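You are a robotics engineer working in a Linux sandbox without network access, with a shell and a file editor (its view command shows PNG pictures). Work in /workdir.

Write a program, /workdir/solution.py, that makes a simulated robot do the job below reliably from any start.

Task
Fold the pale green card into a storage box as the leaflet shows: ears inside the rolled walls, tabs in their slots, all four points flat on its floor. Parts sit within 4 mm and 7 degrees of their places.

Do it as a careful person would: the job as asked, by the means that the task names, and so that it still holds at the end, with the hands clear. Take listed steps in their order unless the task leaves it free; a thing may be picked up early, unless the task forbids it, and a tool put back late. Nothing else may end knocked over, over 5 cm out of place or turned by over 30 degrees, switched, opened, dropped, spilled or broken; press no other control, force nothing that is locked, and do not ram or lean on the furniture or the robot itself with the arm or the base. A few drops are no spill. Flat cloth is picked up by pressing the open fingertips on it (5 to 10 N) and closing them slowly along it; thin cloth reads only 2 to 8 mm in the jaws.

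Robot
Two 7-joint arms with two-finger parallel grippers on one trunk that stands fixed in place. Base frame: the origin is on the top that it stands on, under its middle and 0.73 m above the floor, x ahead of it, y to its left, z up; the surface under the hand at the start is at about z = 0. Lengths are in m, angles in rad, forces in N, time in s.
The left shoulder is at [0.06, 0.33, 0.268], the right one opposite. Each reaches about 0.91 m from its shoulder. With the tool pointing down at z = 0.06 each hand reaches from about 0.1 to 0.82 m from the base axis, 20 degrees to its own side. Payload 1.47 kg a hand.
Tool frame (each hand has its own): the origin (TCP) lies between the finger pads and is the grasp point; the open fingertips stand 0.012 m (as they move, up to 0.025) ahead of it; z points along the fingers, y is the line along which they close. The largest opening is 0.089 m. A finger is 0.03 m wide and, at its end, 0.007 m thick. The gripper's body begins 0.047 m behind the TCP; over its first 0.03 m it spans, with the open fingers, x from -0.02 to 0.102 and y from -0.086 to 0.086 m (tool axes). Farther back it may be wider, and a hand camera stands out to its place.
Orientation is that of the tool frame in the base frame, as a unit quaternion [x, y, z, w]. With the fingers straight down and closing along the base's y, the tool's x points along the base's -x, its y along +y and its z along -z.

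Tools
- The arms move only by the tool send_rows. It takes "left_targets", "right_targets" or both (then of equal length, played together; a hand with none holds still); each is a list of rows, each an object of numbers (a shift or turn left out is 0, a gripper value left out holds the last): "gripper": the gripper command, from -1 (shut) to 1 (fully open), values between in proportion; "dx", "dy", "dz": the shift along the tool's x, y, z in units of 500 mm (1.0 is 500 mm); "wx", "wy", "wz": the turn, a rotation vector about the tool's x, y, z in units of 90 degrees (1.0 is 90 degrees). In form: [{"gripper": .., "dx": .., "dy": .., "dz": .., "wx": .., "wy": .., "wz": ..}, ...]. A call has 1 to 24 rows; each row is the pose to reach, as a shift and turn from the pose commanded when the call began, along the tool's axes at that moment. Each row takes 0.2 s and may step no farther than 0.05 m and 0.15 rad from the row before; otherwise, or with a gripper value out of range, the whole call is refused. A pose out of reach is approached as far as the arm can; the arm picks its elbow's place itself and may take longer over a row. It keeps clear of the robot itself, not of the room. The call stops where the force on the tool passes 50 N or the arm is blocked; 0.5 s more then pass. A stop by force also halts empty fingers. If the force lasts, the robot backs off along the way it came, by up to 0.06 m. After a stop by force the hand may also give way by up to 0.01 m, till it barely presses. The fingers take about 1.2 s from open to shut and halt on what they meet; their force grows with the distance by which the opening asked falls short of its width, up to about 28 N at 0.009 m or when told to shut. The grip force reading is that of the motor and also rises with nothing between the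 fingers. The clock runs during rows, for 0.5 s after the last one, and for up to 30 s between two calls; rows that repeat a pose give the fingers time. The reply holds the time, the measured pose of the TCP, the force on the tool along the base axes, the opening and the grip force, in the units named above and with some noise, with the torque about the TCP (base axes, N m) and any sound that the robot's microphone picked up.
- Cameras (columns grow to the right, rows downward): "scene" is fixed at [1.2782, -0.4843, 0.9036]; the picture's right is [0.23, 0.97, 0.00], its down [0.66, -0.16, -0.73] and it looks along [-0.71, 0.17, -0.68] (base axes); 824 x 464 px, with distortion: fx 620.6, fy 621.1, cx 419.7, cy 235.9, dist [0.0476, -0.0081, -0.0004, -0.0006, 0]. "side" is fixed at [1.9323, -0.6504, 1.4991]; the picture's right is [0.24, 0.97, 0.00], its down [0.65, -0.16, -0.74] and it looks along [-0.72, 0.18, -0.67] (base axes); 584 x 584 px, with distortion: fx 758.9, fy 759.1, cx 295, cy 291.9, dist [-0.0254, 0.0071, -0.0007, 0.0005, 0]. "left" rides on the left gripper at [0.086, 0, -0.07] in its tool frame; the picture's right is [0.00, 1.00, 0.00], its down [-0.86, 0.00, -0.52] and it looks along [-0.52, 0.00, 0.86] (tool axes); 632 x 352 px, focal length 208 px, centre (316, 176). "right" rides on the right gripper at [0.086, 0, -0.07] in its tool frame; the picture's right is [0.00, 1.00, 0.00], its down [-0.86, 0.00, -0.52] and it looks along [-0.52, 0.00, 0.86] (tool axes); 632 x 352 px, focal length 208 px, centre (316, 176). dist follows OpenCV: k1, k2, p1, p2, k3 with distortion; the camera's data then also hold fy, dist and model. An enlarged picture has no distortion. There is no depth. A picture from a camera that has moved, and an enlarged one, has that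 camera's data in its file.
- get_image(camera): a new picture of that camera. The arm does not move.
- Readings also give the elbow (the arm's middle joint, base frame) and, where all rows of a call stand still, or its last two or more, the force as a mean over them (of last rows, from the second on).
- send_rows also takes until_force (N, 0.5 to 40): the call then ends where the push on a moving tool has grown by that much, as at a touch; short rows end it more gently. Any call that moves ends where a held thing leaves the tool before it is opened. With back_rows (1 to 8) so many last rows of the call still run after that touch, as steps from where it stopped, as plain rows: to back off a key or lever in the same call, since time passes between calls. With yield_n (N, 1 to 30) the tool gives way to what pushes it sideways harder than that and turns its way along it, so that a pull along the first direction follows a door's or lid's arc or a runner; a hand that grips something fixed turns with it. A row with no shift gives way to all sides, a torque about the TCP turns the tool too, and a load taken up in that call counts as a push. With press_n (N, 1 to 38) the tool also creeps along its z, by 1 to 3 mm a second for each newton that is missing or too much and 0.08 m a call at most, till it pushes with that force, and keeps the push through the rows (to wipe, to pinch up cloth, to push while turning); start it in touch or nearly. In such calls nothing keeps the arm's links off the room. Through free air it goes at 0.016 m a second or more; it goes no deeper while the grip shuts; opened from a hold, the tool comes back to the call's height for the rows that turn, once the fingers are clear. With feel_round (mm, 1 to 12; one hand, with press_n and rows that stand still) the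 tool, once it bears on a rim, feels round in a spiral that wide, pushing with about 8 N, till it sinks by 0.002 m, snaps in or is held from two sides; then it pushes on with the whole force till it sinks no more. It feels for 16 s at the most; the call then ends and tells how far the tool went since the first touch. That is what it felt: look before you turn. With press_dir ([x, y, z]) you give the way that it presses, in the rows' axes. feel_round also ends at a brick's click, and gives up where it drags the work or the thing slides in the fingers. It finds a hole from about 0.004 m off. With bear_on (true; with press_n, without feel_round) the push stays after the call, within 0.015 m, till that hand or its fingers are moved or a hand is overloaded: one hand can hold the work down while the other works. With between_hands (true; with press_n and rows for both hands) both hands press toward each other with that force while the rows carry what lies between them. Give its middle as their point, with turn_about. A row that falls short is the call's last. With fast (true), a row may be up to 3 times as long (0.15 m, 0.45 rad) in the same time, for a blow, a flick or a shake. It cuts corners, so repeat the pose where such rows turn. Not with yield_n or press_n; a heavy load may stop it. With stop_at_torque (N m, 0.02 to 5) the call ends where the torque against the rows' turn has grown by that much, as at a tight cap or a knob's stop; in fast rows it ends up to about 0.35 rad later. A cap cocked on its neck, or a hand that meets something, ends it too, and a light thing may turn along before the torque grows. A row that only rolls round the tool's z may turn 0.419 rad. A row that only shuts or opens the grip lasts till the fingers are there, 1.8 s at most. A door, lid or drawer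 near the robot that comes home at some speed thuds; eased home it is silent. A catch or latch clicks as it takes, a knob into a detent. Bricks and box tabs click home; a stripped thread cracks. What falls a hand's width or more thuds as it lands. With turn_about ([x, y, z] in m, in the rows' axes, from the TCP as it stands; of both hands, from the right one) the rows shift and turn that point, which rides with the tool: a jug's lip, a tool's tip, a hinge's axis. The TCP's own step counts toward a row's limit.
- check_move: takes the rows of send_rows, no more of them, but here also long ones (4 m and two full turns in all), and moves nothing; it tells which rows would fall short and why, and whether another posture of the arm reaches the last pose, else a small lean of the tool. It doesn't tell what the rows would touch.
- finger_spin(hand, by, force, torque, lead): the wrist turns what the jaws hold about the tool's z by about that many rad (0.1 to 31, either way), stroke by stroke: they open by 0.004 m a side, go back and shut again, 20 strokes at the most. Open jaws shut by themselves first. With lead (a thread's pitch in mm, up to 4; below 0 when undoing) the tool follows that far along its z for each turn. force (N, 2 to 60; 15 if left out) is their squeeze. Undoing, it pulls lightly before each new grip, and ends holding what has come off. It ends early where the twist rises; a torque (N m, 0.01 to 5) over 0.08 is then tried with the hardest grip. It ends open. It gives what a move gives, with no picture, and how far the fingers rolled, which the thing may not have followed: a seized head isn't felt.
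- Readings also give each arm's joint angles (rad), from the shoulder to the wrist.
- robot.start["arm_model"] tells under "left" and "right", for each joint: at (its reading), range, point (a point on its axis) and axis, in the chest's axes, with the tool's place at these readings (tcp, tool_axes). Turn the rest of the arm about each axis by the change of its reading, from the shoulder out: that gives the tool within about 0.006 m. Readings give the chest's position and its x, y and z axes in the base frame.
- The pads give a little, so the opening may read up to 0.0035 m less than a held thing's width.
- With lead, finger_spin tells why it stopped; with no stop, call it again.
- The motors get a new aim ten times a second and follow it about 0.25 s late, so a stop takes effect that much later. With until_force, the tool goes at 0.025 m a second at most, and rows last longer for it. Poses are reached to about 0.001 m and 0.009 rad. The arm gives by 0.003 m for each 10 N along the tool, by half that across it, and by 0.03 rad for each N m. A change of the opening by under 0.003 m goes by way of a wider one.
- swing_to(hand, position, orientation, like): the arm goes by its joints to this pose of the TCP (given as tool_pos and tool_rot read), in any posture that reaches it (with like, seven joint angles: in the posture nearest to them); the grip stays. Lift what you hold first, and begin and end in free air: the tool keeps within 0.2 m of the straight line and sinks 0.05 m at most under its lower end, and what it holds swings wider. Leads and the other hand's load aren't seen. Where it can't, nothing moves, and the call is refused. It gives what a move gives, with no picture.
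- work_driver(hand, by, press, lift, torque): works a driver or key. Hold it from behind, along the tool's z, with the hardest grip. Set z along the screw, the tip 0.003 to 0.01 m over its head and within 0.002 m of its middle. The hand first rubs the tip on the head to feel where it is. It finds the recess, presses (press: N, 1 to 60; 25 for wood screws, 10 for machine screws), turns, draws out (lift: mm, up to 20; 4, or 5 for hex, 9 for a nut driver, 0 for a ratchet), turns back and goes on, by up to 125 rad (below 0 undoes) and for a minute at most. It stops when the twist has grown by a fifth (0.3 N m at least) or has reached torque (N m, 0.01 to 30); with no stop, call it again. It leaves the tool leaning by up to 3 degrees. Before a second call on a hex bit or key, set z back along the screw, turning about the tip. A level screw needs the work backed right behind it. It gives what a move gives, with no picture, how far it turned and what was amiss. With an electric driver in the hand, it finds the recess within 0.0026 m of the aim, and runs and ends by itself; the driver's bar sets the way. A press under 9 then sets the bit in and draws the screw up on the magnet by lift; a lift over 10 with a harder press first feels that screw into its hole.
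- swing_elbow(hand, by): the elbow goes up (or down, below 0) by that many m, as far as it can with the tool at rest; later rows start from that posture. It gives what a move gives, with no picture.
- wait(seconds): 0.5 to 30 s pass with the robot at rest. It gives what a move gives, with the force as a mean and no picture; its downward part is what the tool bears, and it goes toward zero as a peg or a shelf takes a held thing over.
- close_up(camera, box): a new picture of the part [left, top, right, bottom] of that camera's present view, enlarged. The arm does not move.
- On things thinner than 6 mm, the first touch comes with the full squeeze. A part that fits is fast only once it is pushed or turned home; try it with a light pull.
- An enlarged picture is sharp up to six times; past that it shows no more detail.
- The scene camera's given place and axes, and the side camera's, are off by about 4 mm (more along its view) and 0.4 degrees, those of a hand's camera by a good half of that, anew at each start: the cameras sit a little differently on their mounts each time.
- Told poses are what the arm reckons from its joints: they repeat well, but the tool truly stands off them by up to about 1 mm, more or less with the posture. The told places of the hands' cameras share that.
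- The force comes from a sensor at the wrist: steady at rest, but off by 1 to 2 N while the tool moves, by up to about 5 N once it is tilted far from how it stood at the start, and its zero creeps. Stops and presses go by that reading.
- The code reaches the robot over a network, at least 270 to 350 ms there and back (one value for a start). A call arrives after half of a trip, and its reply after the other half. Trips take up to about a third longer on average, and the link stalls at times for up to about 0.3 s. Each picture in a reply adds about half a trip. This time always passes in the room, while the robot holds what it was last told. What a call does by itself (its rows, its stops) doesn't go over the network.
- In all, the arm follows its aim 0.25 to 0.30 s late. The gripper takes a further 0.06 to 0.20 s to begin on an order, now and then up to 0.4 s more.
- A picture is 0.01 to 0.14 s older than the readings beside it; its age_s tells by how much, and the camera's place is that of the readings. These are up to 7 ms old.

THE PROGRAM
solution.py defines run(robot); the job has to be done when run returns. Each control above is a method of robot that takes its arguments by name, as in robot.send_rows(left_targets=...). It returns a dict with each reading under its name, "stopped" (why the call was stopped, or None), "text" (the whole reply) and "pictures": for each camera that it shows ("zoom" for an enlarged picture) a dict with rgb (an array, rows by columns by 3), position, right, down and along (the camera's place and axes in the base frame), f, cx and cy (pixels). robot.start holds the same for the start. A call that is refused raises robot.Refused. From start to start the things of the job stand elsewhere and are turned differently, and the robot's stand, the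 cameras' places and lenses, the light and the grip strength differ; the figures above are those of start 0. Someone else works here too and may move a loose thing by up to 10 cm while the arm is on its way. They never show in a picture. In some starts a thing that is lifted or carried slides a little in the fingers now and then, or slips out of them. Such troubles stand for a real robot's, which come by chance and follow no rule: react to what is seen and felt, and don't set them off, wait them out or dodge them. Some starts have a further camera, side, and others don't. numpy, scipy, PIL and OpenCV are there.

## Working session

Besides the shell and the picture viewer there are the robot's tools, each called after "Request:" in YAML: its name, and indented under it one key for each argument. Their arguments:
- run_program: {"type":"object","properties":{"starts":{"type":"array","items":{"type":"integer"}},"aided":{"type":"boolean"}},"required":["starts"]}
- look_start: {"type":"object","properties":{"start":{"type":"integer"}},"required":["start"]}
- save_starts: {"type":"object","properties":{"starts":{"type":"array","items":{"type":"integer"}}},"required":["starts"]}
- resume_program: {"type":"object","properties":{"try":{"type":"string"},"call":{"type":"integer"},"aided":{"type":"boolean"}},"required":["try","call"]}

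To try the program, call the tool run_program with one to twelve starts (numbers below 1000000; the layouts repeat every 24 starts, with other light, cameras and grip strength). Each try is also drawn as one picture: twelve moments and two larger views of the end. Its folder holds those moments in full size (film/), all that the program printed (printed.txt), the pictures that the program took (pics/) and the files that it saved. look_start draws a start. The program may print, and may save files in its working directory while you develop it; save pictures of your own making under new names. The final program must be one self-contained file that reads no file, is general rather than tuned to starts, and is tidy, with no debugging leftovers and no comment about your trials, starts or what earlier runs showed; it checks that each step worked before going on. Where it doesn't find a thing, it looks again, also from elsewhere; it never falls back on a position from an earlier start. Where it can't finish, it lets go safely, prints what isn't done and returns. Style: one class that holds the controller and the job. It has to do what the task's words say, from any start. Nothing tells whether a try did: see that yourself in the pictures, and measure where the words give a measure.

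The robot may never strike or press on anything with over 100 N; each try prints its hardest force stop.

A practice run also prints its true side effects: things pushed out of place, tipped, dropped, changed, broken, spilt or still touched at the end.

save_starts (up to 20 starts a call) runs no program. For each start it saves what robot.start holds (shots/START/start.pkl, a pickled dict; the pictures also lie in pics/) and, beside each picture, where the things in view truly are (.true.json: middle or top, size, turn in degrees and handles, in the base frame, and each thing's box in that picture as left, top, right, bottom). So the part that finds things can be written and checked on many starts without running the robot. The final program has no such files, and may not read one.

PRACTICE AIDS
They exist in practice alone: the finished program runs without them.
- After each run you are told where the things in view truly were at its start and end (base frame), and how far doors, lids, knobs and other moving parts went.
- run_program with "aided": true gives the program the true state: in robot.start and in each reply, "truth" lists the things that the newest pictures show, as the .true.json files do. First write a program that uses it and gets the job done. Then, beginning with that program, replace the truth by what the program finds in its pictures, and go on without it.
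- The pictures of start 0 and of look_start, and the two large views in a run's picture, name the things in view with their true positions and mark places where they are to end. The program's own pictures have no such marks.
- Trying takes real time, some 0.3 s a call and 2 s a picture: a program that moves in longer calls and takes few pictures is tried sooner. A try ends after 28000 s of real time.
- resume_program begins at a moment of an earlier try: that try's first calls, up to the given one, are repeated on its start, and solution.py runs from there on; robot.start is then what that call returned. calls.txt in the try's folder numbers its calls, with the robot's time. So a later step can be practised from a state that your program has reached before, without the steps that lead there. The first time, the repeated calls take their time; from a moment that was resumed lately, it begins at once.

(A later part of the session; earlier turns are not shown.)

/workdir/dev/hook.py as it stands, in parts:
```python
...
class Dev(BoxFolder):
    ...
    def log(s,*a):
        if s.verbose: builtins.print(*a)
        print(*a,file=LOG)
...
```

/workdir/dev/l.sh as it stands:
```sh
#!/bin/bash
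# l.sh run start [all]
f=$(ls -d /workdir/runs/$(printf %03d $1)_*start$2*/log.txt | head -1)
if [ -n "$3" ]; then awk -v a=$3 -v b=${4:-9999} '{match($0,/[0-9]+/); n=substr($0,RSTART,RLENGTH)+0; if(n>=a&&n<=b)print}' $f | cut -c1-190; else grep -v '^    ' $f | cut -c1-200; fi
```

```bash
cd /workdir && dev/l.sh 51 1/ 75 111 2>/dev/null || true; f() { awk -v a=$2 -v b=$3 '{match($0,/[0-9]+/); n=substr($0,RSTART,RLENGTH)+0; if(n>=a&&n<=b)print}' runs/051_start$1/log.txt | sed 's/ FH.*//' | cut -c1-150; }; echo == 1; f 1 74 111; echo == 16; f 16 102 166
```

```text
== 1
    [74] l tip [128.3  -0.3  13.6] err [-0.1 -0.3  0.5] F [0.3 0.3 0.3] o 60.8
    [75] l tip [156.4   0.   12.6] err [-0.5 -0.  -0.3] F [-1.1 -0.4  0.3] o 1.9
[75] > crease_flap [0]
    [76] l tip [156.6   0.   11.5] err [0. 0. 0.] F [-0.5 -0.1  0.5] o 1.9
    [78] l tip [98.6 -0.4 57.4] err [ 0.6 -0.5  1.5] F [0.4 2.8 5.3] o 1.9
    [80] snap  l:0,88,10,-8,82,85
    [82] l tip [58.4 -0.6 93.1] err [ 0.8 -0.6  0.6] F [ 0.  -0.1  0. ] o 1.9
    [83] snap  l:56,59,4,-29,82,85
    [84] l tip [ 58.2  -0.5 164.5] err [ 0.4 -0.4  0.3] F [0.1 0.  0.3] o 49.7
    [85] snap  l:41,?,1,-47,82,85
    [86] r tip [-34.   -0.6  36.1] err [ -4.3   1.1 -13.6] F [ 0.3 -0.4 -0.5] o 0.0
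    [87] r tip [-34.1  -0.3  83.5] err [-0.1  0.3 -0.3] F [-0.3 -0.5 -0.1] o 0.0
    [88] r tip [-391.1  173.7  162.9] err [ 0.   0.6 -1.6] F [ 0.  -0.4 -0.3] o 0.0
    [89] r tip [-391.7  172.8  164.9] err [-0.6 -0.2  0.4] F [ 0.2 -0.4 -0.2] o 0.0
    [90] l tip [  0.6  -0.7 191.3] err [ 0.7 -0.7  0.3] F [-0.   0.2  0.2] o 0.0
    [91] l tip [ -0.   -0.5 191.3] err [-0.  -0.6  0.3] F [0.1 0.2 0.2] o 0.0
[92 t208] look q[0.72] card [  -1.1  -86.2 -135. ] err [ 0.6  0.4 -0.2] l:41,49,1,-47,82,85
[92] > roll_flap [0]
    [93] l tip [154.3   0.4 149.9] err [ 0.4  0.3 -0.2] F [ 0.1 -0.1  0.4] o 88.3
    [94] snap  l:41,49,1,-47,82,85
    [95] l tip [154.   -0.5 149.9] err [-0.  -0.4 -0.2] F [-0.   0.1  0.1] o 88.3
    [96] l tip [114.7  -0.6  80.1] err [-0.3 -0.5 -0. ] F [0.1 0.2 0.4] o 88.3
    [97] l tip [58.1 -0.8 37.4] err [-0.4 -0.8  0.3] F [ 0.4 -0.3  0.8] o 88.3
    [99] l tip [50.3 -0.6 10.4] err [-0.3 -0.4 -0.4] F [0.7 1.4 1.4] o 38.1
    [100] snap  l:40,83,10,-136,82,84
    [101] l tip [51.5 -0.8  9. ] err [-0.  -0.6  0.2] F [1.2 1.3 1.6] o 38.1
    [102] l tip [53.2 -1.1  6.3] err [ 1.1 -0.8  0.5] F [2.6 2.  2.6] o 38.1
    [103] l tip [54.2 -1.2  4.4] err [ 1.6 -0.9  0.6] F [2.4 2.1 3.1] o 38.1
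    [104] l tip [54.1 -1.2  4.4] err [ 1.5 -0.9  0.8] F [2.3 2.2 2.7] o 38.1
    [105] l tip [54.5 -1.4  2.6] err [ 1.9 -1.1  1. ] F [2.9 1.7 2.5] o 38.1
    [106] l tip [54.2 -1.4  2.1] err [ 1.6 -1.1  1.5] F [3.2 1.4 2.9] o 38.1
    [107] l tip [54.2 -1.5  0.8] err [ 1.6 -1.2  1.2] F [2.6 1.7 3.8] o 38.1
    [108] l tip [54.1 -1.5  0.8] err [ 1.5 -1.2  2.2] F [3.7 1.5 4.2] o 38.1
    [109] l tip [ 57.7  -0.5 100. ] err [ 0.1 -0.3 -0. ] F [-0.1  0.1  0. ] o 45.1
    [110] snap  l:44,58,2,-66,82,84
[110] !! roll_flap: the tab did not click
[110] !! fold_flap: the tab did not click
    [111] snap fail l:44,58,2,-66,82,84
END 111 l:44,58,2,-66,82,84 [48.  0.  0.  0.]
== 16
    [102] l tip [128.9  -0.   13.4] err [ 0.5 -0.2  0.3] F [ 0.9 -0.5  0.4] o 60.5
    [103] l tip [158.   -0.   13.6] err [0.9 0.  0.7] F [2.8 0.8 0.4] o 1.9
[103] > crease_flap [0]
    [104] l tip [157.9  -0.4  10.8] err [0. 0. 0.] F [0.5 0.8 0.3] o 1.9
    [106] l tip [98.2 -1.2 58.6] err [ 0.2 -1.1  3.4] F [-1.   2.1  7.9] o 1.9
    [107] snap  r:0,25,79,-14,83,84
    [109] l tip [57.6  0.  91.9] err [-0.2  0.1  0.1] F [-0.1  0.7  0.4] o 1.9
    [110] snap  r:52,29,48,-39,83,84
    [111] l tip [ 57.7   0.3 163.8] err [-0.1  0.4  0.3] F [ 0.1 -0.  -0.2] o 49.7
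    [112] snap  r:45,?,42,-52,83,84
    [113] r tip [-35.   -0.1  35.1] err [ -3.7   1.9 -14.8] F [ 0.   0.6 -0.1] o 0.0
    [114] r tip [-35.2  -0.5  84.8] err [-0.2 -0.4  1.1] F [-0.1  0.7  0.1] o 0.0
    [115] r tip [-366.1  174.1  164.1] err [ 0.1  0.5 -0.4] F [0.1 0.7 0.1] o 0.0
    [116] r tip [-366.9  173.5  164.1] err [-0.8 -0.1 -0.4] F [0.3 0.6 0.2] o 0.0
    [117] l tip [  0.6  -0.4 190.9] err [ 0.6 -0.4 -0.1] F [-0.1  0.1  0.1] o 0.0
    [118] l tip [ -0.2   0.7 190.7] err [-0.1  0.8 -0.3] F [-0.1 -0.1  0.3] o 0.0
[119 t270] look q[0.77] card [  36.4  -98.3 -134.7] err [-0.2 -1.2  0.1] r:45,25,42,-52,83,84
[119] > roll_flap [0]
    [120] l tip [153.8   0.4 149.8] err [-0.2  0.4 -0.2] F [ 0.1 -0.   0. ] o 88.1
    [121] snap  r:45,25,42,-52,83,84
    [122] l tip [153.8   0.4 149.8] err [-0.2  0.4 -0.2] F [-0.1  0.  -0.1] o 88.1
    [123] l tip [114.6   0.7  80.7] err [-0.4  0.7  0.7] F [ 0.3 -0.7  1.1] o 88.1
    [124] l tip [57.9  0.8 37.4] err [-0.6  0.7  0.4] F [ 0.2 -0.2  0.6] o 88.1
    [126] l tip [50.1  0.7 10.4] err [-0.3  0.7  0.4] F [-0.2  0.2  1.4] o 12.7
    [127] snap  r:87,46,126,-73,83,84
    [128] l tip [51.6  0.8  8.6] err [0.2 0.7 0.6] F [-0.1  0.6  1.2] o 12.7
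    [129] l tip [51.7  0.6  7.8] err [-0.2  0.5  2.8] F [-0.2  2.2  5.7] o 12.5
    [130] l tip [52.6  0.5  6.4] err [0.2 0.5 3.4] F [-0.4  2.   7.1] o 12.5
    [131] l tip [52.5  0.3  5.9] err [0.1 0.2 2.9] F [-0.3  2.7  6.6] o 6.7
  <132> heard: click
    [132] l tip [52.8  0.1  5.1] err [0.4 0.  4.1] F [0.2 2.7 8.1] o 6.7
    [133] l tip [ 58.    0.5 100.9] err [0.5 0.5 0.9] F [-0.  -0.1  0.6] o 44.9
    [134] snap  r:88,80,99,-85,83,84
    [135] l tip [ 57.9   1.  137.5] err [0.4 1.  0. ] F [-0.2  0.1  0.1] o 44.4
    [136] l tip [  0.2   1.  191.1] err [0.3 1.  0.1] F [-0.2  0.1  0. ] o 0.0
    [137] l tip [  0.2  -0.6 191.2] err [ 0.3 -0.6  0.2] F [0.  0.  0.1] o 0.0
[138 t304] look q[0.8] card [  36.9  -97.3 -134.9] err [-0.6 -0.7  0.2] r:88,80,99,-85,83,84
[138] > fold_flap [2]
[138] > carry [array([365.1, 421.5, 273. ])]
    [139] l tip [52.5  0.2 79.1] err [0.  0.1 0.4] F [-0.2 -0.1  0.3] o 40.1
    [140] snap  r:88,80,99,-85,83,84
    [141] l tip [53.  -0.7 79.3] err [ 0.4 -0.6  0.6] F [-0.1  0.2  0.3] o 40.1
    [142] l tip [52.6 -0.5 28.6] err [ 0.  -0.4 -0.1] F [0.  0.  0.4] o 40.1
    [143] l tip [52.6 -0.7 28.1] err [ 0.1 -0.6  0.2] F [ 0.1 -0.   0.3] o 6.0
    [145] l tip [-51.2  -1.1  28.3] err [ 1.1 -1.1  0.4] F [-0.2 -0.6  0.9] o 6.0
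    [146] snap  r:89,79,102,-89,83,84
    [147] l tip [-52.4  -0.4  77.8] err [-0.  -0.4 -0.2] F [-0.4  0.1 -0.2] o 30.5
    [148] snap  r:88,76,102,-85,83,84
    [149] l tip [-52.8  -0.5 135.6] err [-0.5 -0.4 -0.6] F [ 0.1 -0.1 -0.2] o 30.0
    [151] l tip [  0.5  -0.7 191.2] err [ 0.4 -0.6  0.2] F [ 0.  -0.1  0.1] o 0.0
    [152] l tip [ -0.7  -0.3 191. ] err [-0.8 -0.2  0. ] F [-0.1 -0.   0.1] o 0.0
[153 t339] look q[0.91] card [  19.7 -144.9   17.9] err [-0.5 -0.8  0.2] r:88,76,102,-85,83,84
[153] > carry [array([365.1, 421.5, 273. ])]
    [154] l tip [-53.3   0.7  78.5] err [-0.7  0.7 -0.2] F [-0.   0.1  0.2] o 40.1
    [155] snap  r:88,76,102,-85,83,84
    [156] l tip [-52.7  -0.9  78.7] err [-0.1 -0.9 -0. ] F [-0.1  0.1  0. ] o 40.1
    [157] l tip [-51.8   0.1  29.4] err [ 0.6 -0.   0.7] F [-0.1  0.1  0.3] o 40.1
    [158] l tip [-51.7   0.1  28.4] err [ 0.6 -0.   0.5] F [-0.1  0.2  0.4] o 6.0
    [159] l tip [-52.4  -1.2  27.8] err [-0.  -1.3 -0.1] F [0.  0.  1.3] o 6.0
    [160] snap  r:89,76,105,-88,83,84
    [161] l tip [-52.5  -0.6  77.7] err [-0.2 -0.6 -0.2] F [-0.1 -0.1  0.3] o 30.0
    [162] snap  r:51,45,75,-66,83,84
    [163] l tip [-52.7  -0.6 135.7] err [-0.4 -0.6 -0.5] F [-0.3 -0.1 -0.1] o 30.0
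    [164] l tip [ -0.2   0.  191.4] err [-0.4 -0.   0.4] F [-0.1  0.1  0.1] o 0.0
    [165] l tip [  0.   -0.9 190.9] err [ 0.1 -0.8 -0.1] F [0.1 0.2 0. ] o 0.0
[166 t362] look q[0.64, 0.64] card [  28.4 -102.2   45.4] err [-0.6 -0.7  0.2] r:50,45,73,-66,83,84
[166] > hold [2]
```

```bash
cd /workdir && cat > dev/l.sh <<'EOF'
#!/bin/bash
# l.sh run start [from to]
f=/workdir/runs/$(printf %03d $1)_start$2/log.txt; [ -f $f ] || f=$(ls -d /workdir/runs/$(printf %03d $1)_*/log.txt | head -1)
if [ -n "$3" ]; then awk -v a=$3 -v b=${4:-9999} '{match($0,/[0-9]+/); n=substr($0,RSTART,RLENGTH)+0; if(n>=a&&n<=b)print}' $f | sed 's/ FH.*//; s/  */ /g' | cut -c1-150; else grep -v '^    ' $f | grep -v '> fold_\|> hold\|edge \[' | cut -c1-200; fi
EOF
dev/l.sh 51 0 75 85; dev/l.sh 51 17 101 110; ls runs/051_start16/pics/*zoom.png | tr '\n' ' '
```

```text
 [75] r tip [156.4 0.8 12.7] err [-0.5 0.9 -0.2] F [-1.8 -0.2 0.1] o 2.0
[75] > crease_flap [0]
 [76] r tip [157. 1. 5.2] err [0. 0. 0.] F [-0.3 -0.4 0.2] o 2.0
 [78] r tip [99.7 0.6 55.2] err [1.6 0.6 5.6] F [-0.3 0.2 9.1] o 2.0
 [80] snap l:0,43,57,-10,83,85
 [82] r tip [57.6 0.6 86.4] err [-0. 0.6 0.2] F [-0.2 -1.4 0.4] o 2.0
 [83] snap l:50,41,37,-38,83,85
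 [84] r tip [ 57.7 0.7 157.1] err [-0.1 0.7 -0.8] F [-0.1 -0.3 0.1] o 49.6
 [85] snap l:43,?,28,-52,83,85
 [101] r tip [156.7 -0.8 12.7] err [-0.3 -0.8 -0.2] F [-0.1 -2.1 0. ] o 1.9
[101] > crease_flap [0]
 [102] r tip [156.9 -0.3 7.4] err [0. 0. 0.] F [ 0.1 -0.4 0.1] o 1.9
 [104] r tip [99.2 -0.8 56.7] err [ 1. -0.7 4.9] F [-0.5 0.2 7.6] o 1.9
 [105] snap l:0,33,68,-10,84,83
 [107] r tip [57.6 -0.5 88. ] err [-0.3 -0.5 -0.4] F [-0.1 -0.2 -0.1] o 1.9
 [108] snap l:50,34,45,-38,84,83
 [109] r tip [ 57.3 -0.9 159.9] err [-0.6 -0.9 -0.3] F [ 0.2 -0.2 -0.4] o 49.9
 [110] snap l:45,?,35,-52,84,83
runs/051_start16/pics/089_zoom.png runs/051_start16/pics/096_zoom.png runs/051_start16/pics/098_zoom.png runs/051_start16/pics/135_zoom.png runs/051_start16/pics/138_zoom.png runs/051_start16/pics/140_zoom.png runs/051_start16/pics/150_zoom.png runs/051_start16/pics/157_zoom.png runs/051_start16/pics/165_zoom.png runs/051_start16/pics/172_zoom.png runs/051_start16/pics/179_zoom.png runs/051_start16/pics/181_zoom.png runs/051_start16/pics/188_zoom.png runs/051_start16/pics/194_zoom.png runs/051_start16/pics/196_zoom.png runs/051_start16/pics/206_zoom.png 
```

```bash
cd /workdir && wc -l src/* dev/* && cat src/a_head.py
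```

```text
   173 src/a_head.py
   117 src/b_sight.py
   103 src/c_robot.py
   388 src/d_job.py
     2 dev/b.sh
    23 dev/chainsim.py
    26 dev/e1.py
    31 dev/e10.py
    12 dev/e11.py
    15 dev/e12.py
    17 dev/e13.py
    20 dev/e14.py
    20 dev/e15.py
     9 dev/e16.py
    16 dev/e17.py
    22 dev/e18.py
    11 dev/e19.py
    27 dev/e2.py
    23 dev/e20.py
    19 dev/e21.py
    22 dev/e22.py
    11 dev/e23.py
    11 dev/e24.py
    31 dev/e25.py
    10 dev/e26.py
    26 dev/e27.py
    50 dev/e28.py
    32 dev/e29.py
    23 dev/e3.py
    25 dev/e4.py
    18 dev/e5.py
    34 dev/e6.py
    25 dev/e7.py
    21 dev/e8.py
    24 dev/e9.py
    26 dev/geo.py
   106 dev/hook.py
    20 dev/ikmap.py
    34 dev/kin.py
     4 dev/l.sh
   202 dev/lib0.py
     2 dev/m1.py
    11 dev/mk.py
    14 dev/mont.py
     8 dev/q.py
    18 dev/rect.py
     8 dev/shots.py
    30 dev/tcls.py
    16 dev/tv.py
    17 dev/tv2.py
  1953 total
"""Fold the pale green card into a storage box.

The arm nearer the card does the folding, always at the same spot of the board, while the
other arm holds the card down. Each flap is creased, raised, rolled in and pressed till its
tab clicks; then the box is turned to bring the next flap to that spot. The eared flaps come
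first. Card springs back, so every crease is bent well past the angle that it has to keep.

Lengths are in mm and angles in degrees. A flap's frame has its origin on the board under the
middle of the floor, x along the flap and z up. The board's frame has y toward the leaflet.
"""
import cv2
import numpy as np
from scipy.optimize import least_squares
from scipy.spatial.transform import Rotation

UP = np.array([0.0, 0.0, 1.0])
HANDS = ('left', 'right')
ATTEMPTS = 4

# The card. Flaps 0 and 2 have ears; a flap is a wall, a rim, an inner wall and a point.
FLOOR = 55.0
EARED_FLAP = ((50, 52.5, 52.5), (5, 50.5, 50.5), (47, 50.5, 47), (45, 47, 2))  # length, half widths
PLAIN_FLAP = ((50, 56, 56), (5, 47.7, 47.7), (47, 47.7, 47), (45, 47, 2))
EAR_OUTLINE = ((2, 0), (48, 0), (48, 20), (38, 40), (2, 40))
EAR_CREASE, EAR_LENGTH = 52.5, 40.0
WALL_CREASE, RIM_CREASE, INNER_CREASE, POINT_CREASE, TIP = 55.0, 105.0, 110.0, 157.0, 202.0
WALL_MIDDLE, WALL_TOP = 52.5, 52.0

# Angles of a flap's wall, rim, inner wall and point.
FLAT, CREASED, ROLLED = (0, 0, 0, 0), (48, 17, 60, -52), (90, 90, 90, -90)

# The board, and the line across it where the leaflet stands.
BOARD_TOP, BOARD_HALF_WIDTH, BOARD_FRONT, LEAFLET_FOOT = 9.0, 240.0, -267.5, 70.0

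# The robot.
FULL_OPENING, FINGER_HALF_WIDTH, CAMERA_OFFSET, CAMERA_HEIGHT = 88.8, 15.0, 86.0, 94.0
HOLDER_LEAN, HOLDING_FORCE, WRIST_RANGE, OVER_LEAFLET, OVER_CARD = 45.0, 12.0, 140.0, 340.0, 170.0
MOUNT_ERROR = np.array([2.5, 2.5, 3.5, 0.25, 0.25, 0.25])

# Extent in x and y, and cell size, of the maps in which things are sought.
PLAN, CELL = ((-100.0, 1000.0), (-900.0, 900.0)), 4.0


def wrap(angle):
    return (angle + 180.0) % 360.0 - 180.0


def heading(angle):
    """The horizontal unit vector at this angle."""
    return np.array([np.cos(np.radians(angle)), np.sin(np.radians(angle)), 0.0])


def bearing(vector):
    return np.degrees(np.arctan2(vector[1], vector[0]))


def rotation(degrees):
    return Rotation.from_rotvec(degrees, degrees=True).as_matrix()


def rotation_vector(matrix):
    return Rotation.from_matrix(matrix).as_rotvec(degrees=True)


def to_base(frame, points):
    """Points of a frame (x, y, yaw) that lies on the board, in the base frame."""
    axes = np.array([heading(frame[2]), heading(frame[2] + 90), UP])
    return np.asarray(points, float) @ axes + [frame[0], frame[1], BOARD_TOP]


def to_frame(frame, points):
    axes = np.array([heading(frame[2]), heading(frame[2] + 90), UP])
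    return (np.asarray(points, float) - [frame[0], frame[1], BOARD_TOP]) @ axes.T


def flap_frame(card, flap):
    return np.array([card[0], card[1], card[2] + 90 * flap])


def around(crease, angle, radius):
    """Distance and height of a point that swings round a crease of the flat card."""
    x, z, _ = radius * heading(angle)
    return crease + x, 1 + z


def card_panels(card, folds):
    """The corners of each panel, 2 mm thick, in the base frame."""
    def slab(frame, outline, normal):
        return to_base(frame, np.vstack([outline + normal, outline - normal]))

    square = np.array([(-FLOOR, -FLOOR, 1), (FLOOR, -FLOOR, 1), (FLOOR, FLOOR, 1), (-FLOOR, FLOOR, 1)])
    panels, across = [slab(card, square, UP)], np.array([0.0, 1.0, 0.0])
    for flap, angles in enumerate(folds):
        frame, start = flap_frame(card, flap), np.array([WALL_CREASE, 0, 1])
        slopes = [heading(a)[[0, 2, 1]] for a in np.cumsum(angles[:4])]
        normals = [np.array([-slope[2], 0, slope[0]]) for slope in slopes]
        for side, ear in zip((-1, 1), angles[4:] if flap % 2 == 0 else ()):
            cos, sin, _ = heading(ear)
            out = side * cos * across + sin * normals[0]
            outline = start + side * EAR_CREASE * across + np.array(EAR_OUTLINE) @ [slopes[0], out]
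            panels.append(slab(frame, outline, cos * normals[0] - side * sin * across))
        for (length, near, far), slope, normal in zip(PLAIN_FLAP if flap % 2 else EARED_FLAP, slopes, normals):
            end = start + length * slope
            outline = np.array([start - near * across, end - far * across, end + far * across, start + near * across])
            panels.append(slab(frame, outline, normal))
            start = end
    return panels


def finger_reach(opening):
    """How far the fingertips stand ahead of the TCP."""
    return np.sqrt(55.0 ** 2 - (opening / 2 - 9.0) ** 2) - 29.9


def tool_axes(camera, lean=(0, 0, 0)):
    """Fingers down with the camera toward this bearing, then leant by a rotation vector."""
    return rotation(lean) @ np.column_stack([heading(camera), heading(camera - 90), -UP])


def tool_pose(frame, tip, camera, opening=0.0, lean=0.0, lean_toward=0.0):
    """TCP, axes and opening that put the middle of the fingertips at a point of a frame."""
    axes = tool_axes(frame[2] + camera, lean * heading(frame[2] + lean_toward + 90))
    return to_base(frame, tip) - axes[:, 2] * finger_reach(opening), axes, opening


def pad_pose(frame, pad, x, z, camera, opening):
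    """The pose with the end of the outer (pad 1) or inner (pad -1) finger's pad at x, z."""
    return tool_pose(frame, (x - pad * opening / 2, 0, z), camera, opening)


def project(view, points, mount=np.zeros(6)):
    """Pixels of base-frame points; mount is the shift and turn of the camera on its mount."""
    axes = np.array([view['right'], view['down'], view['along']])
    local = (points - 1000 * np.asarray(view['position'])) @ axes.T
    local = local + np.cross(np.radians(mount[3:]), local) + mount[:3]
    x, y = np.moveaxis(np.clip(local[..., :2] / np.maximum(local[..., 2:], 5.0), -3, 3), -1, 0)
    k1, k2, p1, p2, k3 = view.get('dist', np.zeros(5))
    r2 = np.minimum(x * x + y * y, 1.0)
    scale = 1 + r2 * (k1 + r2 * (k2 + r2 * k3))
    u = x * scale + 2 * p1 * x * y + p2 * (r2 + 2 * x * x)
    v = y * scale + 2 * p2 * x * y + p1 * (r2 + 2 * y * y)
    return np.stack([view['f'] * u + view['cx'], view.get('fy', view['f']) * v + view['cy']], -1) - 0.5


def sample(image, pixels):
    pixels = pixels.astype(np.float32)
    return cv2.remap(image, pixels[..., 0], pixels[..., 1], cv2.INTER_LINEAR)


def fill(shape, outlines):
    """A mask of the convex hulls of these sets of pixels."""
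    mask = np.zeros(shape, np.uint8)
    for outline in outlines:
        cv2.fillConvexPoly(mask, cv2.convexHull(np.round(outline * 16).astype(np.int32)), 1, shift=4)
    return mask


def classify(view):
    """The view with maps of greenness, yellowness and of what looks like card and board.

    Wood, board and paper are all about equally green by this measure, so the bulk of the
    picture gives its zero whatever the camera's colour cast.
    """
    r, g, b = np.moveaxis(np.asarray(view['rgb'], np.float32) + 4, -1, 0)
    neutral = r ** 0.6 * b ** 0.4
    green = g - neutral * np.percentile(cv2.blur(g / neutral, (5, 5)), 35)
    light, yellow = cv2.blur(g, (3, 3)), cv2.blur(np.log(r / b), (3, 3))
    bright = np.percentile(light, 90)
    card = (cv2.blur(green, (3, 3)) > 0.075 * light + 2) & (yellow < 0.9) & (light > 0.2 * bright)
    board = (light > 0.22 * bright) & (light < 0.66 * bright) & (yellow < np.median(yellow)) & ~card
    return dict(view, green=green, yellow=yellow, card=card, board=board)
```

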